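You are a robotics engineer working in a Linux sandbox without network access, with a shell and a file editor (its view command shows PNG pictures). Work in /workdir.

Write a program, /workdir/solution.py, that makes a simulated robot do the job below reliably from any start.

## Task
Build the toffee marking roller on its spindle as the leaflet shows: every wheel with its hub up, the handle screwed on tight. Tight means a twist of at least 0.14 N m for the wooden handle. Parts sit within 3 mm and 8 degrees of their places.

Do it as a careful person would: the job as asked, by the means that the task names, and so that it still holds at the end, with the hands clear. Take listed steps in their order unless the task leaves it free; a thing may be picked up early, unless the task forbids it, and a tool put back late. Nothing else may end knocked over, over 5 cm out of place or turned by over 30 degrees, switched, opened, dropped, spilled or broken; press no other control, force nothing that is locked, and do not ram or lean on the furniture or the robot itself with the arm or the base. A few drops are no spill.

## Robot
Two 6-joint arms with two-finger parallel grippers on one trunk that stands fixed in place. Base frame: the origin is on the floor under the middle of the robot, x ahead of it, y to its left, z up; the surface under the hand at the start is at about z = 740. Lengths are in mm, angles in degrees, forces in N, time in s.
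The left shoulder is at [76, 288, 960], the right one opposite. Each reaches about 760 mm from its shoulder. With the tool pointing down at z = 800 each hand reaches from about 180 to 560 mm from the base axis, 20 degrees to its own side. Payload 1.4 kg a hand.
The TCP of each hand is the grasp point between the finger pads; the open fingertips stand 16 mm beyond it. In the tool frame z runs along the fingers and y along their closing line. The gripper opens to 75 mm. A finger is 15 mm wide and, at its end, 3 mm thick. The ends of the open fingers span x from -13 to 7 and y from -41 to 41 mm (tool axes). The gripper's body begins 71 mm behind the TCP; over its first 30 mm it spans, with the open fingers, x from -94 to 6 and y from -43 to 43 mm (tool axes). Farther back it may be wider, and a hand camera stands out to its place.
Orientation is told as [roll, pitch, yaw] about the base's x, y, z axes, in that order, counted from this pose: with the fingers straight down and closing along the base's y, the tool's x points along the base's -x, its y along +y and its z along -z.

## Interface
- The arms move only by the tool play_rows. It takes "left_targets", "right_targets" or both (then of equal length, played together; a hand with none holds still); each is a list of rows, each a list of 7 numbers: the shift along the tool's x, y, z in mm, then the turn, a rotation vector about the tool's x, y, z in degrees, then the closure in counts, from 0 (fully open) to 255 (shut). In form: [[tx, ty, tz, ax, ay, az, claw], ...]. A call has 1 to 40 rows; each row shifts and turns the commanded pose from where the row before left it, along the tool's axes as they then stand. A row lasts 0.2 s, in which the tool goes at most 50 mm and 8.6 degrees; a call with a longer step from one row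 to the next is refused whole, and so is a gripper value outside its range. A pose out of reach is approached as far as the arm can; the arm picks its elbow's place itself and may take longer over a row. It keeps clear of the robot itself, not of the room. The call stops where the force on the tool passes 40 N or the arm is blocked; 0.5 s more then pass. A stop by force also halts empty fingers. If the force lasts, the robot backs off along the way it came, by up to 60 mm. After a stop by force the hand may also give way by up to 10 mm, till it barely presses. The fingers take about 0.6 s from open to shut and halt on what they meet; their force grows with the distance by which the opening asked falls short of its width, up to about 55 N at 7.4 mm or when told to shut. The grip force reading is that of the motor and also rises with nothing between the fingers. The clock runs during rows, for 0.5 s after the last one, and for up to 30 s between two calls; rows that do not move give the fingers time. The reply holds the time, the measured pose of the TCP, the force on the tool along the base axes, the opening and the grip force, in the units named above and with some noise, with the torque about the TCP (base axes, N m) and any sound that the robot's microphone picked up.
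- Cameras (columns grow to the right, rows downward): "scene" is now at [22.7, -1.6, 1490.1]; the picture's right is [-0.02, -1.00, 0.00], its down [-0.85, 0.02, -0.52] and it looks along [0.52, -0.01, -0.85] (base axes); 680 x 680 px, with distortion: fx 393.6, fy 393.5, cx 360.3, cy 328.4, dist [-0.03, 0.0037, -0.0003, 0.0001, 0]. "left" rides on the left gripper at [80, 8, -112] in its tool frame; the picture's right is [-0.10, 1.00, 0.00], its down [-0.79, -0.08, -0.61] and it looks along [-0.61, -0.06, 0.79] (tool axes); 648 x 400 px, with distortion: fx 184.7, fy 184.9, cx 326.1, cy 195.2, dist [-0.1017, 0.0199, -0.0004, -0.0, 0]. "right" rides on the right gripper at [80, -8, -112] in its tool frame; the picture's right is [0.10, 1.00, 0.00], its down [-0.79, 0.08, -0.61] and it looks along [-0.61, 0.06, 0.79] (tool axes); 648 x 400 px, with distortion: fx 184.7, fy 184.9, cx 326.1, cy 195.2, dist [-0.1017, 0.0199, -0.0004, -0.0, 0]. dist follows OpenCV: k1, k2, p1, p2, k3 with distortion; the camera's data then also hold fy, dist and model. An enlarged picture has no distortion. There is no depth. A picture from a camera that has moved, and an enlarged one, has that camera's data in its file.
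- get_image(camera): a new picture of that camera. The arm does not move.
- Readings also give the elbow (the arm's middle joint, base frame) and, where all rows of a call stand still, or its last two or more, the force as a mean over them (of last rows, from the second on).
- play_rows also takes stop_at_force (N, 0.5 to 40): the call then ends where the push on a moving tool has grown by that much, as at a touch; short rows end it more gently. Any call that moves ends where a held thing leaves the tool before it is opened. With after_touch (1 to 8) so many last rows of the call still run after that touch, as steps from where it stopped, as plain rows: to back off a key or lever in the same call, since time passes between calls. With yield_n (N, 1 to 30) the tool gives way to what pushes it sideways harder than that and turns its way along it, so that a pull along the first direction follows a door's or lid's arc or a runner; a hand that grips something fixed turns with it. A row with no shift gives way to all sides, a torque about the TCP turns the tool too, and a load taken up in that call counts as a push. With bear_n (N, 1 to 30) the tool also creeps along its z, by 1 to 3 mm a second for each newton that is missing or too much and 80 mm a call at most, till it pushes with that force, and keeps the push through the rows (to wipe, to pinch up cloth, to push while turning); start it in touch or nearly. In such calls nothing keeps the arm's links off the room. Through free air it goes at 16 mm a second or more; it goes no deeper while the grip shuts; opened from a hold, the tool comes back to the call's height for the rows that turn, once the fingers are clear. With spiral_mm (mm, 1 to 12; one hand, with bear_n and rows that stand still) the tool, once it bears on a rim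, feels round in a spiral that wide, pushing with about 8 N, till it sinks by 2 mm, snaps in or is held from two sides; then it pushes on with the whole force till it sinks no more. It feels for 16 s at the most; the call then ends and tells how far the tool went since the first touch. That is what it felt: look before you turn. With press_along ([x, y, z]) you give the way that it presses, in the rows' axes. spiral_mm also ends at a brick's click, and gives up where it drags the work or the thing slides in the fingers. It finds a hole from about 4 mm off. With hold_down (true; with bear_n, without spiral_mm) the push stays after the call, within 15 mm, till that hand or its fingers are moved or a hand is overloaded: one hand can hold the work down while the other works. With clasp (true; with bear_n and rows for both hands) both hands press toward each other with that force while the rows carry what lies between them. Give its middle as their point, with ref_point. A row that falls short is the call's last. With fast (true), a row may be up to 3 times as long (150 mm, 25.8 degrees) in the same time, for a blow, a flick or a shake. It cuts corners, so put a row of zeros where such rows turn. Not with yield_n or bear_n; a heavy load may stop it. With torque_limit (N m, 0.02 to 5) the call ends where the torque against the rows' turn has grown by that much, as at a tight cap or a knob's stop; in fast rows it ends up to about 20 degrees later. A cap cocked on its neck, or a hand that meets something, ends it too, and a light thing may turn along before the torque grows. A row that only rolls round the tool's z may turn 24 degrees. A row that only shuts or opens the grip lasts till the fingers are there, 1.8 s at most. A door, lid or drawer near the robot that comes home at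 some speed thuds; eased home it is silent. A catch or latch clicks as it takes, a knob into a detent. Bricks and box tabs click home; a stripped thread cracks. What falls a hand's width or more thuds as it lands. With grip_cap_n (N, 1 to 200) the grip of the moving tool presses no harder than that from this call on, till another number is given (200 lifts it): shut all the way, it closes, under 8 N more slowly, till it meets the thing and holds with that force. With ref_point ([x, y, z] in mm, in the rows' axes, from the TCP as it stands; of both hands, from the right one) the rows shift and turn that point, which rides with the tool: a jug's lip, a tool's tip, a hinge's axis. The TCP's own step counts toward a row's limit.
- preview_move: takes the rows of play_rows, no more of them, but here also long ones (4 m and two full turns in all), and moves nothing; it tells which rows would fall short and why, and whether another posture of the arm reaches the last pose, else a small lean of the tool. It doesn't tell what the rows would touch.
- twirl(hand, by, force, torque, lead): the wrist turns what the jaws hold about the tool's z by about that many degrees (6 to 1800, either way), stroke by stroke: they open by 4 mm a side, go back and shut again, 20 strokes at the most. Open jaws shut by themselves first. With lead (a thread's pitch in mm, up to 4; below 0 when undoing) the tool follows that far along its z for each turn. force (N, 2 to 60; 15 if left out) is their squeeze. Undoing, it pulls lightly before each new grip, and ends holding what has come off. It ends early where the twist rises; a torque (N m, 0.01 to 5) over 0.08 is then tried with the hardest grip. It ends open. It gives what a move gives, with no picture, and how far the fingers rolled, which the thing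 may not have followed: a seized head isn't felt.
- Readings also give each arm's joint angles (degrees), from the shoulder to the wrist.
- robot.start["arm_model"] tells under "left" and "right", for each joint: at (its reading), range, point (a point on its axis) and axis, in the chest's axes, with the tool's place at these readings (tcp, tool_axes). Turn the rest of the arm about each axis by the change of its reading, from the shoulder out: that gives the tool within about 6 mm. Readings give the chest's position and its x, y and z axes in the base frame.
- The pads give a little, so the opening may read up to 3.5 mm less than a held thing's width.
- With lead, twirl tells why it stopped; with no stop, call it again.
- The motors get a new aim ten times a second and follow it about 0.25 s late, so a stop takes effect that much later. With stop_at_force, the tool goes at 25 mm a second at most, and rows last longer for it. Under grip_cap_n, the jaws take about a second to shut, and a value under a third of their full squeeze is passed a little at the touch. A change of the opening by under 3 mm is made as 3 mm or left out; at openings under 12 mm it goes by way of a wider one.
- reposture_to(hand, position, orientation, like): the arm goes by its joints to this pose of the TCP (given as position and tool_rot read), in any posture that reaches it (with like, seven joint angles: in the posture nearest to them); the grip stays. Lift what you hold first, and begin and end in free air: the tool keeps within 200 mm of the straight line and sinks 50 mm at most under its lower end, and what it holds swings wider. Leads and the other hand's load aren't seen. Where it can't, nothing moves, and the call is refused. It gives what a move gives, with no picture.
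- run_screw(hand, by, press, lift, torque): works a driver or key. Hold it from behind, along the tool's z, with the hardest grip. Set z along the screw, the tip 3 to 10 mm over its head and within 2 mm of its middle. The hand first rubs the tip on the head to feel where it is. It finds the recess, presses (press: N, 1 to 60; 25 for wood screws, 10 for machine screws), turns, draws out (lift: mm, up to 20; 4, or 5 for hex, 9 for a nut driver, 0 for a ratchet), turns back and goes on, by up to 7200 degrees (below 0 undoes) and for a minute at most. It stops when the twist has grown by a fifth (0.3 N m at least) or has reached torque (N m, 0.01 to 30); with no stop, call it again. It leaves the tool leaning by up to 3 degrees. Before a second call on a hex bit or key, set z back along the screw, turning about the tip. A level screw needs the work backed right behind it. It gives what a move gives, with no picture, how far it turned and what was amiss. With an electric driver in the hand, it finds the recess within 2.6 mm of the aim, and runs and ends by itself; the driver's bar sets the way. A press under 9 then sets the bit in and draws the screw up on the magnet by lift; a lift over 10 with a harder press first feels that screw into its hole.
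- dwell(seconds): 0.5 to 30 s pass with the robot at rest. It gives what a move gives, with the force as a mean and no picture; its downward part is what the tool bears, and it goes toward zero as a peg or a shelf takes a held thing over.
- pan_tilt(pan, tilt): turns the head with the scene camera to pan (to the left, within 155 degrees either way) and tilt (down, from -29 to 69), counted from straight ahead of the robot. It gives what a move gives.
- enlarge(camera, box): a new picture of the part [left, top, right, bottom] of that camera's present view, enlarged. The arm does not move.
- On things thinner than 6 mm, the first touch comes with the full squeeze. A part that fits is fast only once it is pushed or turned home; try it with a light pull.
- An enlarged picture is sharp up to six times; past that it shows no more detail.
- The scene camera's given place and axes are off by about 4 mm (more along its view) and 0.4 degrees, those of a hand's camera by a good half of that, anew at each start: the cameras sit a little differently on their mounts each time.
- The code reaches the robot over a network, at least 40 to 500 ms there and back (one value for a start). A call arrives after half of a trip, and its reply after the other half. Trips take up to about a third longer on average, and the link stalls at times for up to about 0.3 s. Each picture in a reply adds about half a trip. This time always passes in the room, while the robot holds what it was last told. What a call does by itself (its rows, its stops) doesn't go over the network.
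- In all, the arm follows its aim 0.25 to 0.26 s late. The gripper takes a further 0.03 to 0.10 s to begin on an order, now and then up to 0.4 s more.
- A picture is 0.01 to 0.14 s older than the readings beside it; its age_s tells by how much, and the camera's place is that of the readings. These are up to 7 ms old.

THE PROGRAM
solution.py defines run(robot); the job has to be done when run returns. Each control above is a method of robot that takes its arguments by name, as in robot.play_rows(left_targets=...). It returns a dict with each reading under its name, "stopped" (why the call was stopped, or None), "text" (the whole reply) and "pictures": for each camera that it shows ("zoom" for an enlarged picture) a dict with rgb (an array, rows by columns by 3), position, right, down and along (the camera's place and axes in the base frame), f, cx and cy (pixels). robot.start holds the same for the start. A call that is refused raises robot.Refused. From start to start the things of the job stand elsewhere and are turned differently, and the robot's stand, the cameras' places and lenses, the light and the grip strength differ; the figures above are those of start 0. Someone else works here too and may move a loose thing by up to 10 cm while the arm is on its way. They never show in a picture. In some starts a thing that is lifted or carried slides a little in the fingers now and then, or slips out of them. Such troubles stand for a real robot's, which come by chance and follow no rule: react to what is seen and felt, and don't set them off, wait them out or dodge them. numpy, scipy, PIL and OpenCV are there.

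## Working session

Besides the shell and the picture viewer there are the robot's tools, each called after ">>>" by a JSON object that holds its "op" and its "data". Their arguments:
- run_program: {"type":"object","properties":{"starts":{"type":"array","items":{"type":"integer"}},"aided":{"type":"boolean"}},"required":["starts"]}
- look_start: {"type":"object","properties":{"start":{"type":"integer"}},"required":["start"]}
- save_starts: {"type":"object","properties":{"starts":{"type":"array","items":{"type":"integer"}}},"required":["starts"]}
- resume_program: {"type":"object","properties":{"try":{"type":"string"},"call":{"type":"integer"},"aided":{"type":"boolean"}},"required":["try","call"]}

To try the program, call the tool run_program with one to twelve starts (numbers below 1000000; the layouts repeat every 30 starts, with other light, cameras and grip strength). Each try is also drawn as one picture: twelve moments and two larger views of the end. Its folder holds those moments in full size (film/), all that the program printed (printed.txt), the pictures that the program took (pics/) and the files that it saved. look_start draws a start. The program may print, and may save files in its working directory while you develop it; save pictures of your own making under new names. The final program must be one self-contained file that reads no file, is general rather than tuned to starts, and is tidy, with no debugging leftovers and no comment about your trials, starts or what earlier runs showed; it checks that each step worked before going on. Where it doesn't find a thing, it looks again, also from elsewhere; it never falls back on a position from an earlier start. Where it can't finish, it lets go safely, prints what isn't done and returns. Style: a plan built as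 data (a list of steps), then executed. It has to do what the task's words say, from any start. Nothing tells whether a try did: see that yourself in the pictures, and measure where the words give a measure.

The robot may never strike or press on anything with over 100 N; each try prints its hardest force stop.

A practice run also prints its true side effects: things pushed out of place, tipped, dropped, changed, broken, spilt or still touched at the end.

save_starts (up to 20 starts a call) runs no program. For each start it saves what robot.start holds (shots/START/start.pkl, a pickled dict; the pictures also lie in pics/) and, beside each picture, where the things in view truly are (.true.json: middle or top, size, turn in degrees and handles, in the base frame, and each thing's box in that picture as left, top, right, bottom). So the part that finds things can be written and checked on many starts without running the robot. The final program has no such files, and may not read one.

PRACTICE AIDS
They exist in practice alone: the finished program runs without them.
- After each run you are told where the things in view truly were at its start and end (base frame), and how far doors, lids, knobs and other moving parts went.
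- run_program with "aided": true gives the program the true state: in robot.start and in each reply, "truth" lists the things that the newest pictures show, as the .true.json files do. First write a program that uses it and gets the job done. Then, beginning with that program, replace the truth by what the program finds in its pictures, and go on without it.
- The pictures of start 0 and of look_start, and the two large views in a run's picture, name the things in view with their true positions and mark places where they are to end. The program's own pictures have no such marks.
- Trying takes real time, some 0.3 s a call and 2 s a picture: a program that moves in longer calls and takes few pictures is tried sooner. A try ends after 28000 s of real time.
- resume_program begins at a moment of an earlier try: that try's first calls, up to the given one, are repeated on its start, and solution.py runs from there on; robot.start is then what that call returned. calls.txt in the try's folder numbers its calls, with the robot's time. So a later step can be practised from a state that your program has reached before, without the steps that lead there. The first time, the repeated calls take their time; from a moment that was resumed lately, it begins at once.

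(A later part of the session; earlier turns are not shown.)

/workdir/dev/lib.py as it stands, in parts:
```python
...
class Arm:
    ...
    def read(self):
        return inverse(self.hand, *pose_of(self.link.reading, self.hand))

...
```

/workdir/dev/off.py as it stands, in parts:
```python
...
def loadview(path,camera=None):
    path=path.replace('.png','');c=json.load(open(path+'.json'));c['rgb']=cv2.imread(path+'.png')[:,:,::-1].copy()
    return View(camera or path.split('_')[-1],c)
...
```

```bash
cd /workdir/src; cat h_choosing.py
```

```text
# ---------------------------------------------------------------------------------------------
# Choosing how to take a part and how to bring it to the spindle
# ---------------------------------------------------------------------------------------------

HOVER = 40.0  # above a grasp, where the move through the room ends
OVER_TIP = 22.0  # the same above the spindle's tip
LOWERING_TILT = 64.0  # keeps the gripper's body off the rod deep down
STROKE = 90.0


@dataclass
class Hold:
    """How a part sits in the fingers: its axes and its foot, in tool axes."""
    kind: str
    axes: np.ndarray
    foot: np.ndarray

    @property
    def tilt(self):
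        """The tool's tilt at which the part is upright."""
        return heading(-self.axes[[2, 0], 2])

    @property
    def balls(self):
        radius, height, up = RADIUS[self.kind], HEIGHT[self.kind], self.axes[:, 2]
        if self.kind == "wheel":
            return np.c_[self.foot + circle(24, 4, 10) @ self.axes.T, np.full(10, 6)]
        return np.array([[*self.foot + up * z, radius] for z in np.arange(min(radius, height / 2), height - 4, 14)])

    def centred(self):
        """The hold once the closing fingers have squared the part and pushed it to their middle."""
        axes = turn(np.degrees(np.cross(self.axes[:, 2], self.axes[:, 2] * (1, 0, 1)))) @ self.axes
        return Hold(self.kind, axes, self.foot * (1, 0, 1))

    def part_pose(self, tool):
        return tool[1] @ self.axes, tool[0] + tool[1] @ self.foot

    def upright(self, foot, azimuth):
        """The tool pose that holds the part upright with its foot at a point."""
        axes = tool_axes(azimuth, self.tilt)
        axes = turn(np.degrees(np.cross(axes @ self.axes[:, 2], UP))) @ axes
        return foot - axes @ self.foot, axes


def hold_at(kind, part_pose, tool):
    return Hold(kind, tool[1].T @ part_pose[0], (part_pose[1] - tool[0]) @ tool[1])


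def jaw_gap(kind):
    return 44 if kind == "collar" else 37


@dataclass
class Grasp:
    """A way to take a resting part. For a lying one the azimuth counts from its yaw, and along is off its middle."""
    hand: str
    kind: str
    azimuth: float
    tilt: float
    lean: float = 0.0
    along: float = 0.0
    merit: float = 0.0

    @property
    def pinch(self):
        """The point between the fingertips that comes down at the part's place, in tool axes."""
        return np.array([np.clip(self.tilt / 7, -6, 6), 0, CORNER[2]])

    def pose(self, place, yaw):
        """The tool's pose with the fingertips just above the table, or above a wheel's disc."""
        axes = rot_z(self.azimuth + (yaw or 0)) @ rot_x(self.lean) @ tool_axes(0, self.tilt)
        tips = np.array([(x, side * jaw_gap(self.kind) / 2, CORNER[2]) for x in (-6, 6) for side in (-1, 1)])
        height = (5.5 if self.kind == "wheel" else 2) - ((tips - self.pinch) @ axes[2]).min()
        return place + rot_z(yaw or 0) @ (self.along, 0, height) - axes @ self.pinch, axes

    def hold(self, place, yaw):
        """How the part will sit: the closing fingers straighten it if they lean."""
        return hold_at(self.kind, resting_pose(self.kind, place, yaw), replace(self, lean=0).pose(place, yaw))


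def raised(pose, height):
    return pose[0] + height * UP, pose[1]


def swung(pose, centre, angle):
    """A pose turned about the upright line through a point."""
    return centre + rot_z(angle) @ (pose[0] - centre), rot_z(angle) @ pose[1]


def azimuth_of(pose):
    return heading(pose[1][:, 1]) - 90


def backed_off(pose):
    return pose[0] + rot_z(azimuth_of(pose)) @ (-70, 0, 20), pose[1]


def lowering(start, depth):
    """Tool poses that take a part down the rod from a pose at its tip; it pivots in the fingers on a long way."""
    if depth < 65:
        return [raised(start, -depth)]
    axes = tool_axes(azimuth_of(start), max(LOWERING_TILT, heading(-start[1][2, [2, 0]])))
    level = start[0] + (start[1] - axes) @ CORNER, axes
    return [raised(start, -40), raised(level, -60), raised(level, -depth)]


def clearance(hand, room, tool_balls):
    return lambda q: room.gaps(arm_balls(hand, q, tool_balls)).min()


def ease(hand, poses, gap, least_gap):
    """How comfortable some poses are for an arm, or None where one of them will not do."""
    margins, gaps = [], []
    for pose in poses:
        q = inverse(hand, *pose)
        margins.append(margin(q))
        if margins[-1] < 6:
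            return None
        gaps.append(gap(q))
        if gaps[-1] < least_gap:
            return None
    return min(*margins, 22) + 12 * math.log(min(*gaps, 30) / 30)


def azimuths(hand, point, reach, step=10):
    """Headings of the tool around that of the arm, with what each costs."""
    natural = heading(point - shoulder(hand))
    return [(natural + offset, 0.06 * abs(offset)) for offset in range(-reach, reach + 1, step)]


def best_first(grasps):
    return sorted(grasps, key=lambda grasp: -grasp.merit)


class Chooser:
    """Weighs the ways to do the next step on the bench as it is now known."""

    def __init__(self, bench):
        self.bench, self.known = bench, {}
        self.depth = TIP - bench.seat - 8  # below the spindle's tip, where the next part is let go

    def mountings(self, hand, hold):
        """Merit and azimuth of each way to put a held part on the spindle, the best first."""
        tip, ways = self.bench.tip, []
        gap = clearance(hand, self.bench.room(spindle=False), hand_balls(hand, 50))
        for azimuth, cost in azimuths(hand, tip, 70) if 30 < hold.tilt < 105 else []:
            start = hold.upright(tip, azimuth + (STROKE / 2 if hold.kind == "handle" else 0))
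            poses = [raised(start, OVER_TIP), start]
            if hold.kind == "handle":
                poses += [swung(raised(start, -12), tip, -STROKE * share) for share in (0, 0.25, 0.5, 0.75, 1)]
                poses.append(backed_off(poses[-3]))
            else:
                poses += lowering(start, self.depth)
                poses.append(backed_off(poses[-1]))
            if (merit := ease(hand, poses, gap, 12)) is not None:
                ways.append((merit - cost, azimuth_of(start)))
        return sorted(ways, reverse=True)

    def mounting_merit(self, hand, hold):
        key = hand, hold.kind, round(hold.tilt)
            self.known[key] = self.mountings(hand, hold)
        return self.known[key][0][0] if self.known[key] else None

    def grasps(self, part, place, yaw, styles, to_mount=False, least_gap=4):
        """Ways to take a part if it were at a place; styles are (tilt, lean, along, cost)."""
        ways, room = [], self.bench.room(skip=part, table=False)
        for hand in SIDE:
            gap = clearance(hand, room, hand_balls(hand, jaw_gap(part.kind)))
            headings = azimuths(hand, place, 120, 8) if yaw is None else [(0, 0), (180, 0)]
            for (*style, cost), (azimuth, turn_cost) in itertools.product(styles, headings):
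                grasp = Grasp(hand, part.kind, azimuth, *style)
                pose = grasp.pose(place, yaw)
                later = self.mounting_merit(hand, grasp.hold(place, yaw)) if to_mount else 0
                merit = None if later is None else ease(hand, [pose, raised(pose, HOVER)], gap, least_gap)
                if merit is not None:
                    ways.append(replace(grasp, merit=merit + later - cost - turn_cost))
        return best_first(ways)

    def direct(self, part, place, yaw):
        """Grasps with which a part can go straight on to the spindle."""
        if yaw is not None:
            styles = [(0, 0, HEIGHT[part.kind] / 12, 0), (-20, 0, HEIGHT[part.kind] / 12, 8)]
        else:
            styles = [(45, 0, 0, 0), (49, 0, 0, 3), (40, 0, 0, 3)] + [(51, 0, 0, 5)] * (part.kind == "wheel")
        return self.grasps(part, place, yaw, styles, True, 9)

    def any_grasps(self, part):
        """Grasps with which a part can at least be moved to a better place."""
        leans = (0, -12, 12) if part.kind in ("red", "blue") and part.yaw is None else (0,)
        shifts = (0, -16, 20) if part.kind == "handle" else (0,)
        styles = [(tilt, lean, along, 0.05 * abs(tilt - 30) + 0.6 * abs(lean) + 0.2 * abs(along))
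                  for tilt in (-30, -15, 0, 15, 30, 40, 49) for lean in leans for along in shifts]
        return self.grasps(part, self.bench.place(part), part.yaw, styles)

    def setting_down(self, part, grasp, to_mount):
        """A free spot, the part's yaw and the grasp there; if wished, such that it can be mounted from there."""
        bench, hand, ways = self.bench, grasp.hand, []
        room = bench.room(skip=part, table=False)
        gap = clearance(hand, room, hand_balls(hand, 50))
        spots = grid_around(bench.stand, 200, 320, 40).reshape(-1, 3)
        spots = spots[bench.on_table(spots, 55) & (room.gaps(np.c_[spots + 5 * UP, np.full(len(spots), 45)]) > 18)]
        for spot in sorted(spots, key=lambda spot: norm(spot[:2] - (380, 80 * SIDE[hand])))[:50]:
            for azimuth, cost in sorted(azimuths(hand, spot, 100, 20), key=lambda option: option[1]):
                yaw = None if part.yaw is None else azimuth - grasp.azimuth
                there = replace(grasp, lean=0, azimuth=azimuth if yaw is None else grasp.azimuth)
                pose = there.pose(spot, yaw)
                if (merit := ease(hand, [pose, raised(pose, HOVER)], gap, 18)) is None:
                    continue
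                if onward := self.direct(part, spot, yaw) if to_mount else [grasp]:
                    ways.append((merit - cost + onward[0].merit, spot, yaw, there))
                if yaw is None:
                    break
            if len(ways) >= 6:
                break
        return max(ways, key=lambda way: way[0])[1:] if ways else None

    def vantage(self, hand, target, height, gap, liking):
        """A tool pose whose camera looks at a point from the side and a height above it, or None."""
        ways, offset = [], self.bench.estimate.mounts[hand][0]
        for (azimuth, cost), distance, tilt in itertools.product(azimuths(hand, target, 90), (230, 270, 310), (45, 62)):
            axes = tool_axes(azimuth, tilt)
            pose = target + rot_z(azimuth) @ (-distance, 0, height) - axes @ offset, axes
            if (merit := ease(hand, [pose], gap, 24)) is not None:
                ways.append((merit - cost - 0.05 * distance + liking(azimuth), pose))
        return max(ways, key=lambda way: way[0])[1] if ways else None
```

```bash
cd /workdir/src; cat i_builder.py
```

```text
# ---------------------------------------------------------------------------------------------
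# The skills
# ---------------------------------------------------------------------------------------------

NAMES = {"wheel": "marking wheel", "red": "long red spacer", "blue": "short blue spacer",
         "collar": "steel collar", "handle": "wooden handle"}
WIDTH = {"wheel": 24, "red": 24, "blue": 24, "collar": 32, "handle": 24}  # where they are gripped
HEAD_POSES = [(0, 55), (8, 48), (-8, 60)]
CALIBRATION_POSES = [  # of the left tool from the stand, mirrored for the right: x, y, z, azimuth, tilt
    (-110, 230, 160, -15, 0), (-150, 240, 110, -45, 35), (-60, 150, 130, 10, 35), (-20, 250, 110, -70, 30),
    (-130, 120, 170, -10, 45), (0, 200, 150, -25, 20), (-40, 280, 170, -50, 45)]
PIVOT_GRIP, SCREW_GRIP, FULL_GRIP = 8, 18, 200
TIGHT = 0.3  # N m as read; the leaflet's 0.14 with room for the friction of the joints


class Builder:
    def __init__(self, robot):
        self.link, self.estimate = Link(robot), Estimate(robot.start)
        self.bench = Bench(self.link, self.estimate)
        self.arms = {hand: Arm(hand, self.link, self.estimate) for hand in SIDE}
        self.spacers = []

    # ----- getting about

    def other(self, arm):
        return self.arms["left" if arm.hand == "right" else "right"]

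    def apart(self, arm, others=()):
        """The gap of an arm to the other one, as that stands and at further joint angles."""
        other, tool_balls = self.other(arm), arm.tool_balls()
        theirs = np.vstack([arm_balls(other.hand, q, other.tool_balls()) for q in (other.joints, *others)])

        def gap(q):
            ours = arm_balls(arm.hand, q, tool_balls)
            return (cdist(ours[:, :3], theirs[:, :3]) - ours[:, 3:] - theirs[:, 3]).min() - 5

        return gap

    def gap(self, arm, others=()):
        to_room, to_arm = clearance(arm.hand, self.bench.room(), arm.tool_balls()), self.apart(arm, others)
        return lambda q: min(to_room(q), to_arm(q))

    def go(self, arm, pose, then=None):
        """Takes an arm through the room to a pose; an idle other arm makes way if it has to."""
        goals, other = [inverse(arm.hand, *goal) for goal in (pose, then or pose)], self.other(arm)
        if min(map(margin, goals)) < 2:
            raise Trouble(f"the {arm.hand} arm does not reach there")
        if abs(goals[0] - arm.joints).max() < 2:
            return
        path = min(map(self.apart(arm), goals)) > 18 and find_route(arm.hand, arm.joints, goals[0], self.gap(arm))
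        if not path and not other.hold and not self.parked(other):
            self.park(other)
            path = find_route(arm.hand, arm.joints, goals[0], self.gap(arm))
        if not path:
            raise Trouble(f"there is no free way for the {arm.hand} arm")
        arm.follow(path, every=3)

    @staticmethod
    def parking_pose(arm):
        return np.array([260, 230 * SIDE[arm.hand], 1230]), tool_axes(0, 65)

    def parked(self, arm):
        return norm(arm.tool[0] - self.parking_pose(arm)[0]) < 50

    def park(self, arm):
        if not self.parked(arm):
            path = find_route(arm.hand, arm.joints, inverse(arm.hand, *self.parking_pose(arm)), self.gap(arm))
            if path is None:
                raise Trouble(f"there is no free way back for the {arm.hand} arm")
            arm.follow(path, every=3)

    def raise_arms(self):
        """Gets both arms out of the head's view, upward first since the table is not yet known."""
        for arm in self.arms.values():
            start = arm.joints
            rise = straight_path(arm.hand, start, *raised(arm.tool, max(0, 1000 - arm.tool[0][2]))) or [start]
            arm.follow(rise + joint_path(rise[-1], inverse(arm.hand, *self.parking_pose(arm))), every=3)

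    def clear_hands(self):
        for arm in sorted(self.arms.values(), key=lambda arm: norm(arm.tool[0] - self.bench.tip), reverse=True):
            self.park(arm)

    # ----- looking

    def find_stand_and_leaflet(self):
        for pan, tilt in HEAD_POSES:
            self.link.call("pan_tilt", pan=pan, tilt=tilt)
            if self.bench.find_stand() and (spacers := self.bench.read_leaflet()):
                self.spacers = spacers
                return
        raise Trouble("the stand or the leaflet was not found")

    def survey(self):
        """Looks over the table with the head, and more closely if something is missing."""
        self.clear_hands()
        for side in (1, -1):
            self.bench.scan("scene", self.bench.stand + (40, 205 * side, 0), 270)
        for x, y in itertools.product((150, -110), (0, 270, -270)):
            if self.bench.missing():
                self.bench.scan("scene", self.bench.stand + (x, y, 0), 165)

    def search(self):
        """Looks behind the stand with the hands' cameras for what the head does not see."""
        for arm, x in itertools.product(self.arms.values(), (130, 270)):
            if self.bench.missing():
                spot = self.bench.stand + (x, 0, 0)
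                pose = Chooser(self.bench).vantage(arm.hand, spot, 170, self.gap(arm), lambda azimuth: abs(azimuth) / 3)
                if pose:
                    arm.grip(75)
                    self.go(arm, pose)
                    self.bench.scan(arm.hand, spot, 100, arm.fingers(3))

    def learn_fingers(self, arm):
        """Finds where the hand's camera sits from how it sees the open fingertips."""
        view = self.bench.zoom(arm.hand, [arm.point((6, y, z)) for y in (-62, 62) for z in (30, -10)])
        (tcp, axes), sightings = view.tool, []
        for side in (-1, 1):
            tip, root = finger(side, arm.opening)
            fit = locate(view, Shape([tip]), axes, tcp, 9, [(root, axes, tcp, 1.0)])
            corner = CORNER + (0, side * (arm.opening / 2 + 0.5), 0)
            if fit.score > 0.4:
                sightings.append(Sighting("tool", corner, view.project(fit.values + axes @ corner), 0.6))
        return len(self.estimate.learn(view, sightings)) == 2

    def learn_spindle(self, arm):
        """Ties the arm to the spindle by a look at the whole stand from beside its tip."""
        bench = self.bench
        pose = Chooser(bench).vantage(arm.hand, bench.tip, 10, self.gap(arm), lambda azimuth: 0)
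        if pose:
            self.go(arm, pose)
            view = bench.zoom(arm.hand, corners(bench.stand + 140 * UP, (40, 40, 145)))
            grid = side_grid(view, bench.stand, 12, 12, 1.0)
            score, seen = fit_stand(view, grid, arm.fingers(3) + bench.part_screens())
            return score > 0.4 and len(bench.learn_stand(view, *seen)) == 2
        return False

    def calibrate(self, hand):
        """Learns the errors of an arm and its camera by looking at the parts from several poses."""
        arm, side, fingers_known, good_views = self.arms[hand], SIDE[hand], False, 0
        arm.grip(75)
        for x, y, z, azimuth, tilt in CALIBRATION_POSES:
            pose = self.bench.stand + (x, side * y, z), tool_axes(side * azimuth, tilt)
            if good_views < 5 and ease(hand, [pose], self.gap(arm), 30) is not None:
                self.go(arm, pose)
                fingers_known = fingers_known or self.learn_fingers(arm)
                good_views += self.bench.take_bearings(self.bench.picture(hand)) >= 2
        spindle_known = self.learn_spindle(arm)
        self.park(arm)
        if not fingers_known or good_views + spindle_known < 2:
            raise Trouble(f"the {hand} arm could not be calibrated")

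    def look_at(self, arm, part):
        """Checks with the hand's camera that a part is where it was, and learns from the sight."""
        bench = self.bench
        place, size = bench.place(part), max(RADIUS[part.kind], HEIGHT[part.kind] / 2)
        view = bench.zoom(arm.hand, corners(place + part.middle, (size + 8, size + 8, 20)))
        screens = arm.fingers() + bench.part_screens(skip=part) + STAND.screens(EYE, bench.stand, 2)
        yaws = [None] if part.yaw is None else part.yaw + np.arange(-3, 4, 1.5)
        find = fit_part(view, part.kind, place, yaws, 10, screens)
        if not looks_right(view, find, screens):
            bench.parts.remove(part)
            raise Trouble(f"the {NAMES[part.kind]} is no longer where it was")
        part.yaw = find.yaw
        if not self.estimate.learn(view, [bench.sighting(view, part, find.place, 0.15)]):
            self.estimate.add(part.name, find.place[:2], (10, 10))
            self.estimate.learn(view, [bench.sighting(view, part, find.place, 0.15)])

    # ----- taking and setting down

    def check_hold(self, arm):
        if abs(arm.opening - WIDTH[arm.hold.kind]) > 5.5:
            raise Trouble(f"the {NAMES[arm.hold.kind]} is not in the fingers")

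    def pick(self, part, grasp):
        arm, bench = self.arms[grasp.hand], self.bench

        def pose(height):
            return raised(grasp.pose(bench.place(part), part.yaw), height)

        arm.grip(jaw_gap(part.kind), grip_cap_n=FULL_GRIP)
        self.go(arm, pose(HOVER), then=pose(0))
        self.look_at(arm, part)
        arm.glide(pose(16))
        self.look_at(arm, part)
        arm.settle(pose(4), grasp.pinch, (2, 2, 2.5), 1.2)
        for _ in range(3):
            arm.settle(pose(0), grasp.pinch, (1.5, 1.5, 1.6), 1.2)
            self.look_at(arm, part)
            if abs(arm.point(grasp.pinch) - pose(0)[0] - pose(0)[1] @ grasp.pinch).max() < 2.6:
                break
        else:
            raise Trouble(f"the fingers did not get around the {NAMES[part.kind]}")
        arm.grip(0)
        hold = grasp.hold(bench.place(part), part.yaw) if grasp.lean else hold_at(part.kind, bench.pose(part), arm.tool)
        arm.hold = hold.centred()
        bench.parts.remove(part)
        self.check_hold(arm)
        arm.glide(raised(arm.tool, HOVER))
        self.check_hold(arm)

    def set_down(self, part, grasp, to_mount):
        """Puts the held part on a free spot of the table."""
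        arm, way = self.arms[grasp.hand], Chooser(self.bench).setting_down(part, grasp, to_mount)
        if way is None:
            raise Trouble(f"there is no free spot for the {NAMES[part.kind]}")
        spot, part.yaw, there = way
        pose = there.pose(spot, part.yaw)
        self.go(arm, raised(pose, HOVER), then=pose)
        self.check_hold(arm)
        arm.glide(raised(pose, 10))
        arm.settle(raised(pose, 1.5), there.pinch, (4, 4, 1.6), 1.5, 8)
        self.let_go(arm, 50)
        self.estimate.add(part.name, spot[:2], (10, 10))
        self.bench.parts.append(part)
        arm.glide(raised(arm.tool, HOVER))

    def let_go(self, arm, opening):
        arm.grip(opening, grip_cap_n=FULL_GRIP)
        arm.hold = None

    def fetch(self, kind):
        """Takes a part so that it can be mounted, moving it to a better place first if need be."""
        bench = self.bench
        for _ in range(3):
            if not any(part.kind == kind for part in bench.parts):
                self.survey()
                self.search()
            chooser, parts = Chooser(bench), [part for part in bench.parts if part.kind == kind]
            if not parts:
                raise Trouble(f"no {NAMES[kind]} was found")
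            direct = [(part, grasp) for part in parts for grasp in chooser.direct(part, bench.place(part), part.yaw)]
            ways = direct or [(part, grasp) for part in parts for grasp in chooser.any_grasps(part)]
            if not ways:
                raise Trouble(f"no hand gets at the {NAMES[kind]}")
            part, grasp = max(ways, key=lambda way: way[1].merit)
            self.pick(part, grasp)
            if direct:
                return part, grasp
            self.set_down(part, grasp, to_mount=True)
            self.survey()
        raise Trouble(f"the {NAMES[kind]} could not be brought within reach")

    # ----- mounting

    def post_watcher(self, arm, azimuth):
        """Brings the other hand's camera to look at the tip from across; gives the hands that can look."""
        watcher, tip, chooser = self.other(arm), self.bench.tip, Chooser(self.bench)
        poses = lowering(arm.hold.upright(tip, azimuth), chooser.depth)
        later = [q for pose in (*poses, backed_off(poses[-1])) if (q := inverse(arm.hand, *pose)) is not None]
        watcher.grip(75)
        pose = chooser.vantage(watcher.hand, tip, 45, self.gap(watcher, later),
                               lambda its: 40 * abs(cos_sin(its - azimuth)[1]))
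        if pose is None:
            self.park(watcher)
            return [arm.hand]
        self.go(watcher, pose)
        return [arm.hand, watcher.hand]

    def sight_mismatch(self, camera, arm):
        """From one camera: the level axes of its view, and the fits of the held part and of the rod."""
        bench, kind = self.bench, arm.hold.kind
        axes, foot = arm.hold.part_pose(arm.tool)
        reach = RADIUS[kind] + 6
        view = bench.zoom(camera, [*corners(foot + HEIGHT[kind] / 2 * UP, (reach, reach, HEIGHT[kind] / 2 + 6)),
                                   bench.tip - 45 * UP])
        fingers = arm.fingers(1.0 if camera == arm.hand else 2.5) + self.other(arm).fingers(3)
        held = fit_from_side(view, SHAPES[kind], axes, foot, 7, 9, fingers)
        foot = foot + side_axes(view, foot)[:, :2] @ held.values[:2]
        screens = fingers + SHAPES[kind].screens(axes, foot, 2) + bench.stack_screens(2)
        return side_axes(view, bench.tip), held, fit_from_side(view, UPPER_ROD, EYE, bench.tip, 7, 0, screens)

    def find_aim(self, arm, cameras):
        """The point to which the held part's foot has to go to meet the rod; corrects the hold by the way."""
        hold, tool = arm.hold, arm.tool
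        axes, foot = hold.part_pose(tool)
        rows, shifts, leans, sunk = [], [], [], 0.0
        for camera in cameras:
            frame, held, rod = self.sight_mismatch(camera, arm)
            if held.score > 0.3 and rod.score > 0.4:
                rows.append(frame[:, 0])
                shifts.append(rod.values[0] - held.values[0])
                leans.append(held.values[2] - rod.values[2])
                sunk += held.values[1] * (camera == arm.hand)
        if not rows:
            raise Trouble(f"the {NAMES[hold.kind]} and the rod were not seen together")
        rows = np.array(rows)
        shift, lean = (np.linalg.solve(rows.T @ rows + doubt * EYE, rows.T @ seen)
                       for seen, doubt in ((shifts, 0.005), (leans, 0.3)))
        arm.hold = hold_at(hold.kind, (turn(np.cross(UP, lean)) @ axes, foot + sunk * UP), tool)
        return self.bench.tip + shift

    def engage(self, arm, azimuth):
        """Brings the held part onto the spindle's tip; gives the point at which it met it."""
        self.go(arm, arm.hold.upright(self.bench.tip + OVER_TIP * UP, azimuth))
        self.check_hold(arm)
        cameras = self.post_watcher(arm, azimuth)
        aim = self.find_aim(arm, cameras)
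        arm.glide(arm.hold.upright(aim + 10 * UP, azimuth))
        for _ in range(4):
            arm.settle(arm.hold.upright(aim + 6 * UP, azimuth), arm.hold.foot, (0.7, 0.7, 2))
            aim = self.find_aim(arm, cameras)
            if norm((arm.point(arm.hold.foot) - aim)[:2]) < 1.2:
                break
        else:
            raise Trouble(f"the {NAMES[arm.hold.kind]} did not line up with the rod")
        arm.settle(arm.hold.upright(aim - 5 * UP, azimuth), arm.hold.foot, (1, 1, 3), tries=4)
        self.check_hold(arm)
        return aim

    def seen_on_spindle(self, camera, kind, height):
        """Whether a hand's camera shows a part on the spindle with its foot at a height."""
        bench, arm = self.bench, self.arms[camera]
        foot, reach = bench.stand + height * UP, RADIUS[kind] + 8
        view = bench.zoom(camera, corners(foot + HEIGHT[kind] / 2 * UP, (reach, reach, HEIGHT[kind] / 2 + 12)))
        screens = arm.fingers(2) + Shape([ROD]).screens(EYE, bench.stand)
        fit = fit_from_side(view, SHAPES[kind], EYE, foot, 7, 10, screens)
        return fit.score > 0.3 and abs(fit.values[1]) < 5

    def slide_on(self, arm, aim, azimuth):
        """Takes the part down the rod and lets it go just above its seat."""
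        kind, poses = arm.hold.kind, lowering(arm.hold.upright(aim, azimuth), Chooser(self.bench).depth)
        arm.glide(poses[0])
        if poses[1:]:
            arm.grip(0, grip_cap_n=PIVOT_GRIP)
            arm.glide(*poses[1:])
        self.let_go(arm, 50)
        arm.glide(backed_off(arm.tool))
        if not self.seen_on_spindle(arm.hand, kind, self.bench.seat):
            raise Trouble(f"the {NAMES[kind]} is not seen on its seat")

    def screw_on(self, arm, aim, azimuth):
        """Screws the handle on stroke by stroke, with a grip so light that it cams open when it is tight."""
        self.park(self.other(arm))
        arm.glide(arm.hold.upright(aim - 12 * UP, azimuth))
        start = raised(arm.hold.upright(aim, azimuth), arm.point(arm.hold.foot)[2] - aim[2])
        arm.grip(0, grip_cap_n=SCREW_GRIP)
        for _ in range(32):
            closed = arm.opening
            for angle in np.arange(30, STROKE + 1, 30):
                arm.glide(*[swung(start, aim, back - angle) for back in (20, 10, 0)])
                if arm.opening > closed + 1.5 and abs(self.link.reading[arm.hand + "_ft_torque"][2]) > TIGHT:
                    self.let_go(arm, 55)
                    arm.glide(backed_off(arm.tool))
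                    if not self.seen_on_spindle(arm.hand, "handle", self.bench.seat):
                        raise Trouble("the handle is not seen down on the collar")
                    return
            arm.grip(48)
            arm.glide(*[swung(start, aim, -angle) for angle in np.arange(STROKE - 10, -1, -10)])
            arm.grip(0)
            self.check_hold(arm)
        raise Trouble("the handle did not get tight")

    def mount(self, kind):
        part, grasp = self.fetch(kind)
        arm = self.arms[grasp.hand]
        ways = Chooser(self.bench).mountings(arm.hand, arm.hold)
        if not ways:
            raise Trouble(f"the {NAMES[kind]} cannot be mounted as it is held")
        azimuth = ways[0][1]
        aim = self.engage(arm, azimuth)
        (self.screw_on if kind == "handle" else self.slide_on)(arm, aim, azimuth)
        self.bench.stack.append(kind)

    def recover(self):
        for arm in self.arms.values():
            if arm.hold:
                self.let_go(arm, 50)
            if arm.tool[0][2] < TABLE + 60:
                arm.glide(raised(arm.tool, HOVER))
        self.survey()
```

```bash
cd /workdir/dev; cat x0.py y2.py ev.py off.py mont.py; ls ../runs/019_start0; head -30 ../runs/019_start0/calls.txt
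```

```text
import pickle,time as _time,traceback,sys as _sys
np.set_printoptions(precision=1,suppress=True,linewidth=200)
LOG=[];NPIC=[0];TRUTH=[None];_out=open('trace.txt','w');EV=[]
def T(*a): print(f'[{len(LOG)}]',*a,file=_out,flush=True)
_call=Link.call
def _logged(self,control,**k):
    r=_call(self,control,**k)
    LOG.append((control,k,{a:b for a,b in r.items() if a not in('pictures','text')},list(r.get('pictures',{}))))
    if r.get('pictures'): TRUTH[0]=r.get('truth')
    if r.get('stopped') or 'heard' in r or 'out of reach' in r['text']: T('   !!',control,r.get('stopped'),r.get('heard'),[a for a in r if 'reach' in a])
    return r
Link.call=_logged
def save():
    pickle.dump(LOG,open('log.pkl','wb'));pickle.dump(EV,open('ev.pkl','wb'))
def _wrap(owner,name,after=None,before=None):
    f=owner[name] if isinstance(owner,dict) else getattr(owner,name)
    def g(*a,**k):
        if before: before(*a,**k)
        try: r=f(*a,**k)
        except Trouble as e:
            if not hasattr(e,'told'): e.told=1;T('  TROUBLE in',name,e)
            raise
        if after: after(r,*a,**k)
        return r
    if isinstance(owner,dict): owner[name]=g
    else: setattr(owner,name,g)
def _near(kind,P):
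    c=[t for t in TRUTH[0] or [] if kind in t['name'] and 'leaflet' not in t['name']]
    return min(c,key=lambda t:norm(np.array(t['centre'])-P)) if c else None
def _vs(v): return dict(n=len(LOG),camera=v.camera,position=v.position,axes=v.axes)
def _scr(s): return [(x.points,a,o,g) for x,a,o,g in s]
_G=globals();LAST={}
def _side(r,view,shape,axes,origin,ra,ru,screens):
    nm=[k for k,v in SHAPES.items() if v is shape] or ['rod'];EV.append(('side',_vs(view),nm[0],axes,origin,ra,ru,_scr(screens),r.values,r.score))
    T('      side',view.camera,nm[0],r.values,f'score {r.score:.2f} seen {r.seen:.2f}')
_wrap(_G,'fit_from_side',_side)
def _lr(r,view,find,screens):
    EV.append(('look',_vs(view),find.kind,find.place,find.yaw,_scr(screens),find.score));LAST['look']=find
_wrap(_G,'looks_right',_lr)
_wrap(_G,'fit_stand',lambda r,v,g,*a:T('  stand',v.camera,f'{r[0]:.2f}',r[1][1],turn_of(r[1][0])))
_wrap(Bench,'take_bearings',lambda r,*a:T('  bearings',r))
_wrap(Bench,'scan',lambda r,s,cam,*a:T('  scan',cam,[p.name for p in r],'missing',s.missing()))
_wrap(Builder,'learn_fingers',lambda r,s,a:T('  fingers',a.hand,r,s.estimate.get((a.hand,'camera'))))
_wrap(Builder,'look_at',lambda r,s,a,p:T('    look',p.name,f"{LAST['look'].score:.2f}",'fit-pred',LAST['look'].place-LAST['pl'],'corner-place',a.point(CORNER)-s.bench.place(p),p.yaw or ''),lambda s,a,p:LAST.update(pl=s.bench.place(p)))
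_wrap(Builder,'pick',lambda r,s,p,g:T('    picked',s.arms[g.hand].opening,s.arms[g.hand].hold.foot,round(s.arms[g.hand].hold.tilt,1)),lambda s,p,g:T('  pick',p.name,s.bench.place(p),g.hand,f'az {g.azimuth:.0f} tilt {g.tilt} lean {g.lean} along {g.along:.0f} merit {g.merit:.0f}'))
_wrap(Builder,'set_down',lambda r,s,p,*a,**k:T('  set down',s.bench.place(p),p.yaw))
def _aim(r,s,a,cams):
    h=a.hold;ax,foot=h.part_pose(a.tool);t=_near(h.kind,foot);sp=_near('spindle',s.bench.tip)
    T('    aim',r-s.bench.tip,'foot-aim',foot-r,'tilt',round(h.tilt,1),*(('TRUE',np.array(t['centre'])-(*sp['centre'][:2],1010+HEIGHT[h.kind]/2),t['tilt']) if t and sp else()))
_wrap(Builder,'find_aim',_aim)
_wrap(Arm,'settle',lambda r,a,pose,off,*x,**k:T('      settle',r,len(LOG)-LAST['n'],a.point(off)-pose[0]-pose[1]@off,a.link.reading[a.hand+'_ft_force']),lambda *a,**k:LAST.update(n=len(LOG)))
_wrap(Builder,'post_watcher',lambda r,s,a,az:T('    watcher',r,round(az),round(azimuth_of(s.other(a).tool)),s.other(a).tool[0]-s.bench.tip))
_wrap(Builder,'mount',lambda r,s,k:T('  DONE',k,s.link.reading['time']),lambda s,k:T('MOUNT',k))
for _n in('go','park','engage','slide_on','screw_on','calibrate','fetch','check_hold'): _wrap(Builder,_n)
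def run(robot):
    try:
        b=Builder(robot);b.raise_arms();b.find_stand_and_leaflet();b.survey()
        for h in SIDE: b.calibrate(h)
        b.search()
        for k in 'wheel red wheel blue wheel blue wheel red wheel collar handle'.split():
            for i in range(3):
                try: b.mount(k);break
                except Trouble as e:
                    print(e)
                    if any(a.hold for a in b.arms.values()) or 'seat' in str(e): return
                    b.recover()
        b.clear_hands()
    finally: save()
from off import *
_S={}
def scr(L):
    out=[]
    for p,a,o,g in L:
        k=p.tobytes()
        if k not in _S: _S[k]=Solid(p)
        out.append((_S[k],a,o,g))
    return out
def view_of(run,vs):
    v=loadview(glob.glob(f"/workdir/runs/{run}/pics/{vs['n']:03d}_*.png")[0],vs['camera']);v.position,v.axes=vs['position'],vs['axes'];return v
def events(run,kind=None): return [e for e in pickle.load(open(f'/workdir/runs/{run}/ev.pkl','rb')) if kind in(None,e[0])]
def side_image(run,e,im=None):
    _,vs,nm,axes,origin,ra,ru,S,val,score=e;v=view_of(run,vs);im=bgr(v) if im is None else im;fr=side_axes(v,origin)
    draw(im,v,SHAPES.get(nm,UPPER_ROD),turn(-val[2]*fr[:,2])@axes,origin+fr[:,:2]@val[:2],scr(S),(0,255,0) if nm!='rod' else(0,0,255),k=1.0001);return im
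def look_image(run,e):
    _,vs,kind,place,yaw,S,score=e;v=view_of(run,vs);im=bgr(v);draw(im,v,SHAPES[kind],*resting_pose(kind,place,yaw),scr(S),k=1.0001);return im
def label(im,t):
    im=np.ascontiguousarray(im[::-1,::-1]) if im.shape[0]==400 else im;cv2.putText(im,t,(5,22),0,.7,(0,255,255),2);return im
def show(run,ns,cols=3,size=(540,333)):
    ims={}
    for e in events(run):
        n=e[1]['n']
        if n in ns: ims[n]=side_image(run,e,ims.get(n)) if e[0]=='side' else look_image(run,e)
    for n in ns:
        if n not in ims: ims[n]=cv2.imread(glob.glob(f"/workdir/runs/{run}/pics/{n:03d}_*.png")[0])
    montage([label(ims[n],str(n)) for n in ns],cols,'/workdir/pics/m.png',size)
if __name__=='__main__':
    import sys;show(sys.argv[1],list(map(int,sys.argv[2:])))
from lib import *
import json,glob,pickle,os
from mont import montage
np.set_printoptions(precision=2,suppress=True,linewidth=200)
def loadview(path,camera=None):
    path=path.replace('.png','');c=json.load(open(path+'.json'));c['rgb']=cv2.imread(path+'.png')[:,:,::-1].copy()
    return View(camera or path.split('_')[-1],c)
def start(i): return pickle.load(open(f'/workdir/shots/{i}/start.pkl','rb'))
def kind(name):
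    for k in('wheel','red','blue','collar','handle','spindle','leaflet'):
        if k in name: return k
def truth(i):
    th={}
    for f in glob.glob(f'/workdir/shots/{i%30}/pics/*.true.json'):
        for t in json.load(open(f))['things']: th[(t['name'],tuple(t['centre']))]=dict(t,kind=kind(t['name']))
    return list(th.values())
def runpics(run):
    log=pickle.load(open(run+'/log.pkl','rb'));fs=[f[:-4] for f in sorted(glob.glob(run+'/pics/*.png')) if '/000_' not in f];out=[];last=None
    for n,k,r,p in log:
        if 'left_position' in r: last=r
        if p: out.append((fs[len(out)],k,last,r))
    return out
def rpy2R(r): return rot_z(r[2])@rot_y(r[1])@rot_x(r[0])@TOOL_DOWN
def draw(im,v,shape,R,p,screens=(),col=(0,255,0),k=1,o=(0,0)):
    X,n,_=shape.outline(v,R,p,screens)
    for u in ((v.project(X@R.T+p)-o)+.5)*k-.5: cv2.circle(im,(int(round(u[0])),int(round(u[1]))),1 if k>1 else 0,col,-1)
def bgr(v): return v.rgb[:,:,::-1].copy()
import cv2,numpy as np,sys
def montage(ims,cols,out,size=None):
    ims=[cv2.imread(i) if isinstance(i,str) else i for i in ims]
    w,h=size or (max(i.shape[1] for i in ims),max(i.shape[0] for i in ims))
    rows=(len(ims)+cols-1)//cols;M=np.zeros((rows*h,cols*w,3),np.uint8)
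    for k,i in enumerate(ims):
        s=min(w/i.shape[1],h/i.shape[0])
        if size and s!=1: i=cv2.resize(i,None,fx=s,fy=s,interpolation=cv2.INTER_AREA)[:h,:w]
        M[k//cols*h:k//cols*h+i.shape[0],k%cols*w:k%cols*w+i.shape[1]]=i
    cv2.imwrite(out,M)
if __name__=='__main__':
    a=sys.argv[1:];size=None
    if 'x' in a[0] and a[0][0].isdigit(): size=tuple(map(int,a.pop(0).split('x')))
    montage(a[1:],int(a[0]),'/workdir/pics/m.png',size)
calls.txt
ev.pkl
film
film.png
log.pkl
pics
printed.txt
solution.py
trace.txt
1 0.8 s reposture_to
2 4.8 s play_rows
3 5.6 s reposture_to
4 10.4 s play_rows
5 11.6 s pan_tilt
6 11.7 s get_image
7 11.8 s enlarge
8 12.2 s get_image
9 12.6 s enlarge
10 12.9 s enlarge
11 13.8 s enlarge
12 15.5 s play_rows
13 19.8 s play_rows
14 19.9 s enlarge
15 20.0 s get_image
16 23.5 s play_rows
17 23.7 s get_image
18 27.8 s play_rows
19 27.9 s get_image
20 33.0 s play_rows
21 33.1 s get_image
22 37.4 s play_rows
23 37.5 s get_image
24 40.6 s play_rows
25 40.6 s enlarge
26 45.0 s play_rows
27 45.8 s play_rows
28 50.0 s play_rows
29 50.1 s enlarge
30 50.4 s get_image
```

```bash
cd /workdir/dev; python3 - <<'E'
s=open('ev.py').read()
s=s.replace("def view_of(run,vs):\n    v=loadview(glob.glob(f\"/workdir/runs/{run}/pics/{vs['n']:03d}_*.png\")[0],vs['camera'])",
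"""_F={}
def picfile(run,n):
    if run not in _F:
        log=pickle.load(open(f'/workdir/runs/{run}/log.pkl','rb'));fs=[f for f in sorted(glob.glob(f'/workdir/runs/{run}/pics/*.png')) if '/000_' not in f]
        _F[run]=dict(zip([i+1 for i,l in enumerate(log) if l[3]],fs))
    return _F[run][n]
def view_of(run,vs):
    v=loadview(picfile(run,vs['n']),vs['camera'])""")
s=s.replace("""cv2.imread(glob.glob(f"/workdir/runs/{run}/pics/{n:03d}_*.png")[0])""","cv2.imread(picfile(run,n))")
open('ev.py','w').write(s)
E
python3 ev.py 019_start0 44 55 86 95 71 72 108 109 437 474 475 581; cat ../runs/019_start0/trace.txt | cut -c1-170 | sed -n 1,90p
```

```text
[7]   stand scene 0.85 [532.7 -52.6 734.6] [ 0.2  0.1 -0.5]
[10]   scan scene ['wheel 0', 'wheel 1', 'wheel 2', 'wheel 3', 'blue 4'] missing ['wheel', 'red', 'blue', 'collar', 'handle']
[11]   scan scene ['handle 5', 'wheel 6', 'red 7', 'red 8', 'blue 9', 'collar 10'] missing []
[14]   fingers left True [ 0.1  0.1  0.1  2.3 -1.9 -6. ]
[15]   bearings 3
[17]   bearings 3
[19]   bearings 2
[21]   bearings 3
[23]   bearings 5
[25]   stand left 0.78 [524.9 -48.3 737. ] [ 0.1  0.2 -0. ]
[29]   fingers right True [-0.   0.   0.   1.3  0.3  3.5]
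[30]   bearings 6
[32]   bearings 4
[34]   bearings 4
[36]   bearings 4
[38]   bearings 5
[40]   stand right 0.84 [527.4 -45.3 737.9] [0.2 0.3 0.6]
[41] MOUNT wheel
[41]   pick wheel 0 [338.  191.2 740. ] right az 60 tilt 45 lean 0 along 0 merit 38
[44]     look wheel 0 0.41 fit-pred [2.  3.9 0. ] corner-place [-2.5 -3.3 44.2] 
[46]     look wheel 0 0.38 fit-pred [2.  4.2 0. ] corner-place [-0.6 -0.3 20.7] 
[50]       settle True 4 [0.5 0.6 2.6] [-0.6, -0.1, 0.4]
[54]       settle True 4 [1.5 1.6 1.9] [-0.5, -0.6, -0.6]
[55]     look wheel 0 0.39 fit-pred [2.2 2.  0. ] corner-place [1.2 1.8 7.1] 
[57]     picked 21.9 [12.7  0.  19.1] 45.5
[60]     watcher ['right', 'left'] 28 -67 [-44.3  82.2  62.2]
[61]       side right wheel [1.7 0.9 0. ] score 0.43 seen 0.91
[61]       side right rod [-1.6 -0.  -0.4] score 0.90 seen 0.21
[62]       side left wheel [-5.5  2.7  0.8] score 0.53 seen 0.78
[62]       side left rod [-0.8 -0.2  0.1] score 0.69 seen 0.34
[62]     aim [ 5.3 -0.7  0. ] foot-aim [-11.8  -4.9   7.8] tilt 46.0 TRUE [-11.  -5.   9.] 3
[70]       settle True 7 [ 0.3 -0.2 -0.5] [1.9, 1.6, 0.2]
[71]       side right wheel [ 1.2  0.3 -1. ] score 0.49 seen 0.87
[71]       side right rod [-2.4 -0.  -0.3] score 0.80 seen 0.23
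[72]       side left wheel [-5.1  1.3  0.3] score 0.44 seen 0.78
[72]       side left rod [-0.8 -0.1  0.1] score 0.71 seen 0.35
[72]     aim [ 5.  -1.1  0. ] foot-aim [0.6 0.2 5.8] tilt 46.1 TRUE [1. 0. 6.] 1
[77]       settle True 5 [-0.4 -1.   1.3] [-2.6, -1.0, -1.1]
[83]       side right wheel [-1.   2.8 -0. ] score 0.47 seen 0.93
[83]   DONE wheel 132.4
[83] MOUNT red
[83]   pick red 8 [ 437.6 -136.9  740. ] right az 31 tilt 45 lean 0 along 0 merit 43
[86]     look red 8 0.37 fit-pred [2.3 1.7 0. ] corner-place [-2.2 -2.  41.8] 
[88]     look red 8 0.36 fit-pred [0.1 1.3 0. ] corner-place [ 1.2  0.8 20.1] 
[91]       settle True 3 [ 0.9 -0.   2. ] [0.4, 0.2, 1.2]
[94]       settle True 3 [1.5 0.4 1.5] [-0.4, -0.4, 1.0]
[95]     look red 8 0.41 fit-pred [11.1  6.8  0. ] corner-place [1.1 0.3 2.5] 
[97]     picked 22.1 [ 8.5  0.  16.7] 45.0
[99]     watcher ['right', 'left'] 28 -67 [-40.8  83.5  65.5]
[100]       side right red [ 0.9  0.6 -0.2] score 0.69 seen 0.64
[100]       side right rod [-0.3  0.3 -0.3] score 0.86 seen 0.29
[101]       side left red [-4.9  2.8 -0.1] score 0.96 seen 0.27
[101]       side left rod [-0.8 -0.1  0.2] score 0.76 seen 0.31
[101]     aim [4.  0.9 0. ] foot-aim [-5.4 -1.2 21.6] tilt 44.8 TRUE [-5. -1. 22.] 1
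[107]       settle True 5 [ 0.1 -0.7  1.2] [-0.5, -0.3, 0.3]
[108]       side right red [ 1.2  0.8 -0.2] score 0.62 seen 0.63
[108]       side right rod [-2.3  0.1 -0.3] score 0.81 seen 0.30
[109]       side left red [-5.3  1.3  0.4] score 0.90 seen 0.28
[109]       side left rod [-0.9 -0.1  0.1] score 0.73 seen 0.31
[109]     aim [ 5.1 -1.   0. ] foot-aim [-1.   1.3  8. ] tilt 45.0 TRUE [0. 1. 8.] 1
[111]       settle True 2 [-0.5 -0.3  1.9] [-1.0, -0.5, -0.3]
[112]       side right red [ 1.2 -0.4 -0.1] score 0.77 seen 0.49
[112]       side right rod [-2.2  0.2 -0.3] score 0.77 seen 0.30
[113]       side left red [-5.   0.5  0.3] score 0.91 seen 0.28
[113]       side left rod [-0.9 -0.2  0.1] score 0.75 seen 0.31
[113]     aim [ 4.8 -1.1  0. ] foot-aim [-0.2 -0.2  7.5] tilt 45.2 TRUE [0. 0. 7.] 1
[115]       settle True 2 [ 0.2  0.1 -3.4] [3.0, 1.1, 1.5]
[121]       side right red [-2.   2.2  0.3] score 0.78 seen 1.00
[121]   DONE red 175.8
[121] MOUNT wheel
[121]   pick wheel 1 [401.4  77.6 740. ] right az 48 tilt 45 lean 0 along 0 merit 44
[124]     look wheel 1 0.42 fit-pred [-1.6 -1.1  0. ] corner-place [-0.7 -1.3 44.4] 
[126]     look wheel 1 0.45 fit-pred [-0.7  0.3  0. ] corner-place [ 0.2  0.3 21.5] 
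[129]       settle True 3 [1.4 0.1 2.6] [-0.1, -0.6, -0.3]
[133]       settle True 4 [1.6 0.4 1.6] [0.6, 0.5, 1.0]
[134]     look wheel 1 0.48 fit-pred [3.7 2.2 0. ] corner-place [1.5 0.6 6.9] 
[136]     picked 23.0 [12.   0.  19.6] 45.2
[138]     watcher ['right', 'left'] 28 -67 [-40.1  83.4  65. ]
[139]       side right wheel [ 0.9  0.8 -0.5] score 0.55 seen 0.87
[139]       side right rod [ 1.  -0.1 -0.3] score 0.83 seen 0.26
[140]       side left wheel [-4.3  2.3  0.1] score 0.58 seen 0.79
[140]       side left rod [-1.6 -0.1  0.1] score 0.76 seen 0.31
[140]     aim [2.2 1.5 0. ] foot-aim [-6.6 -4.1 16.2] tilt 45.2 TRUE [-6. -4. 16.] 1
[146]       settle True 5 [ 0.6 -0.1  0.6] [0.5, 0.0, -0.7]
[147]       side right wheel [ 1.1  0.4 -0.4] score 0.55 seen 0.86
[147]       side right rod [-0.2 -0.  -0.2] score 0.90 seen 0.23
[148]       side left wheel [-4.2  1.1  0.2] score 0.55 seen 0.79
[148]       side left rod [-1.7 -0.   0.1] score 0.76 seen 0.35
[148]     aim [2.7 0.  0. ] foot-aim [0.2 1.3 7. ] tilt 45.2 TRUE [0. 1. 6.] 1
[150]       settle True 2 [0.4 0.2 0.7] [1.6, 0.7, 0.5]
```

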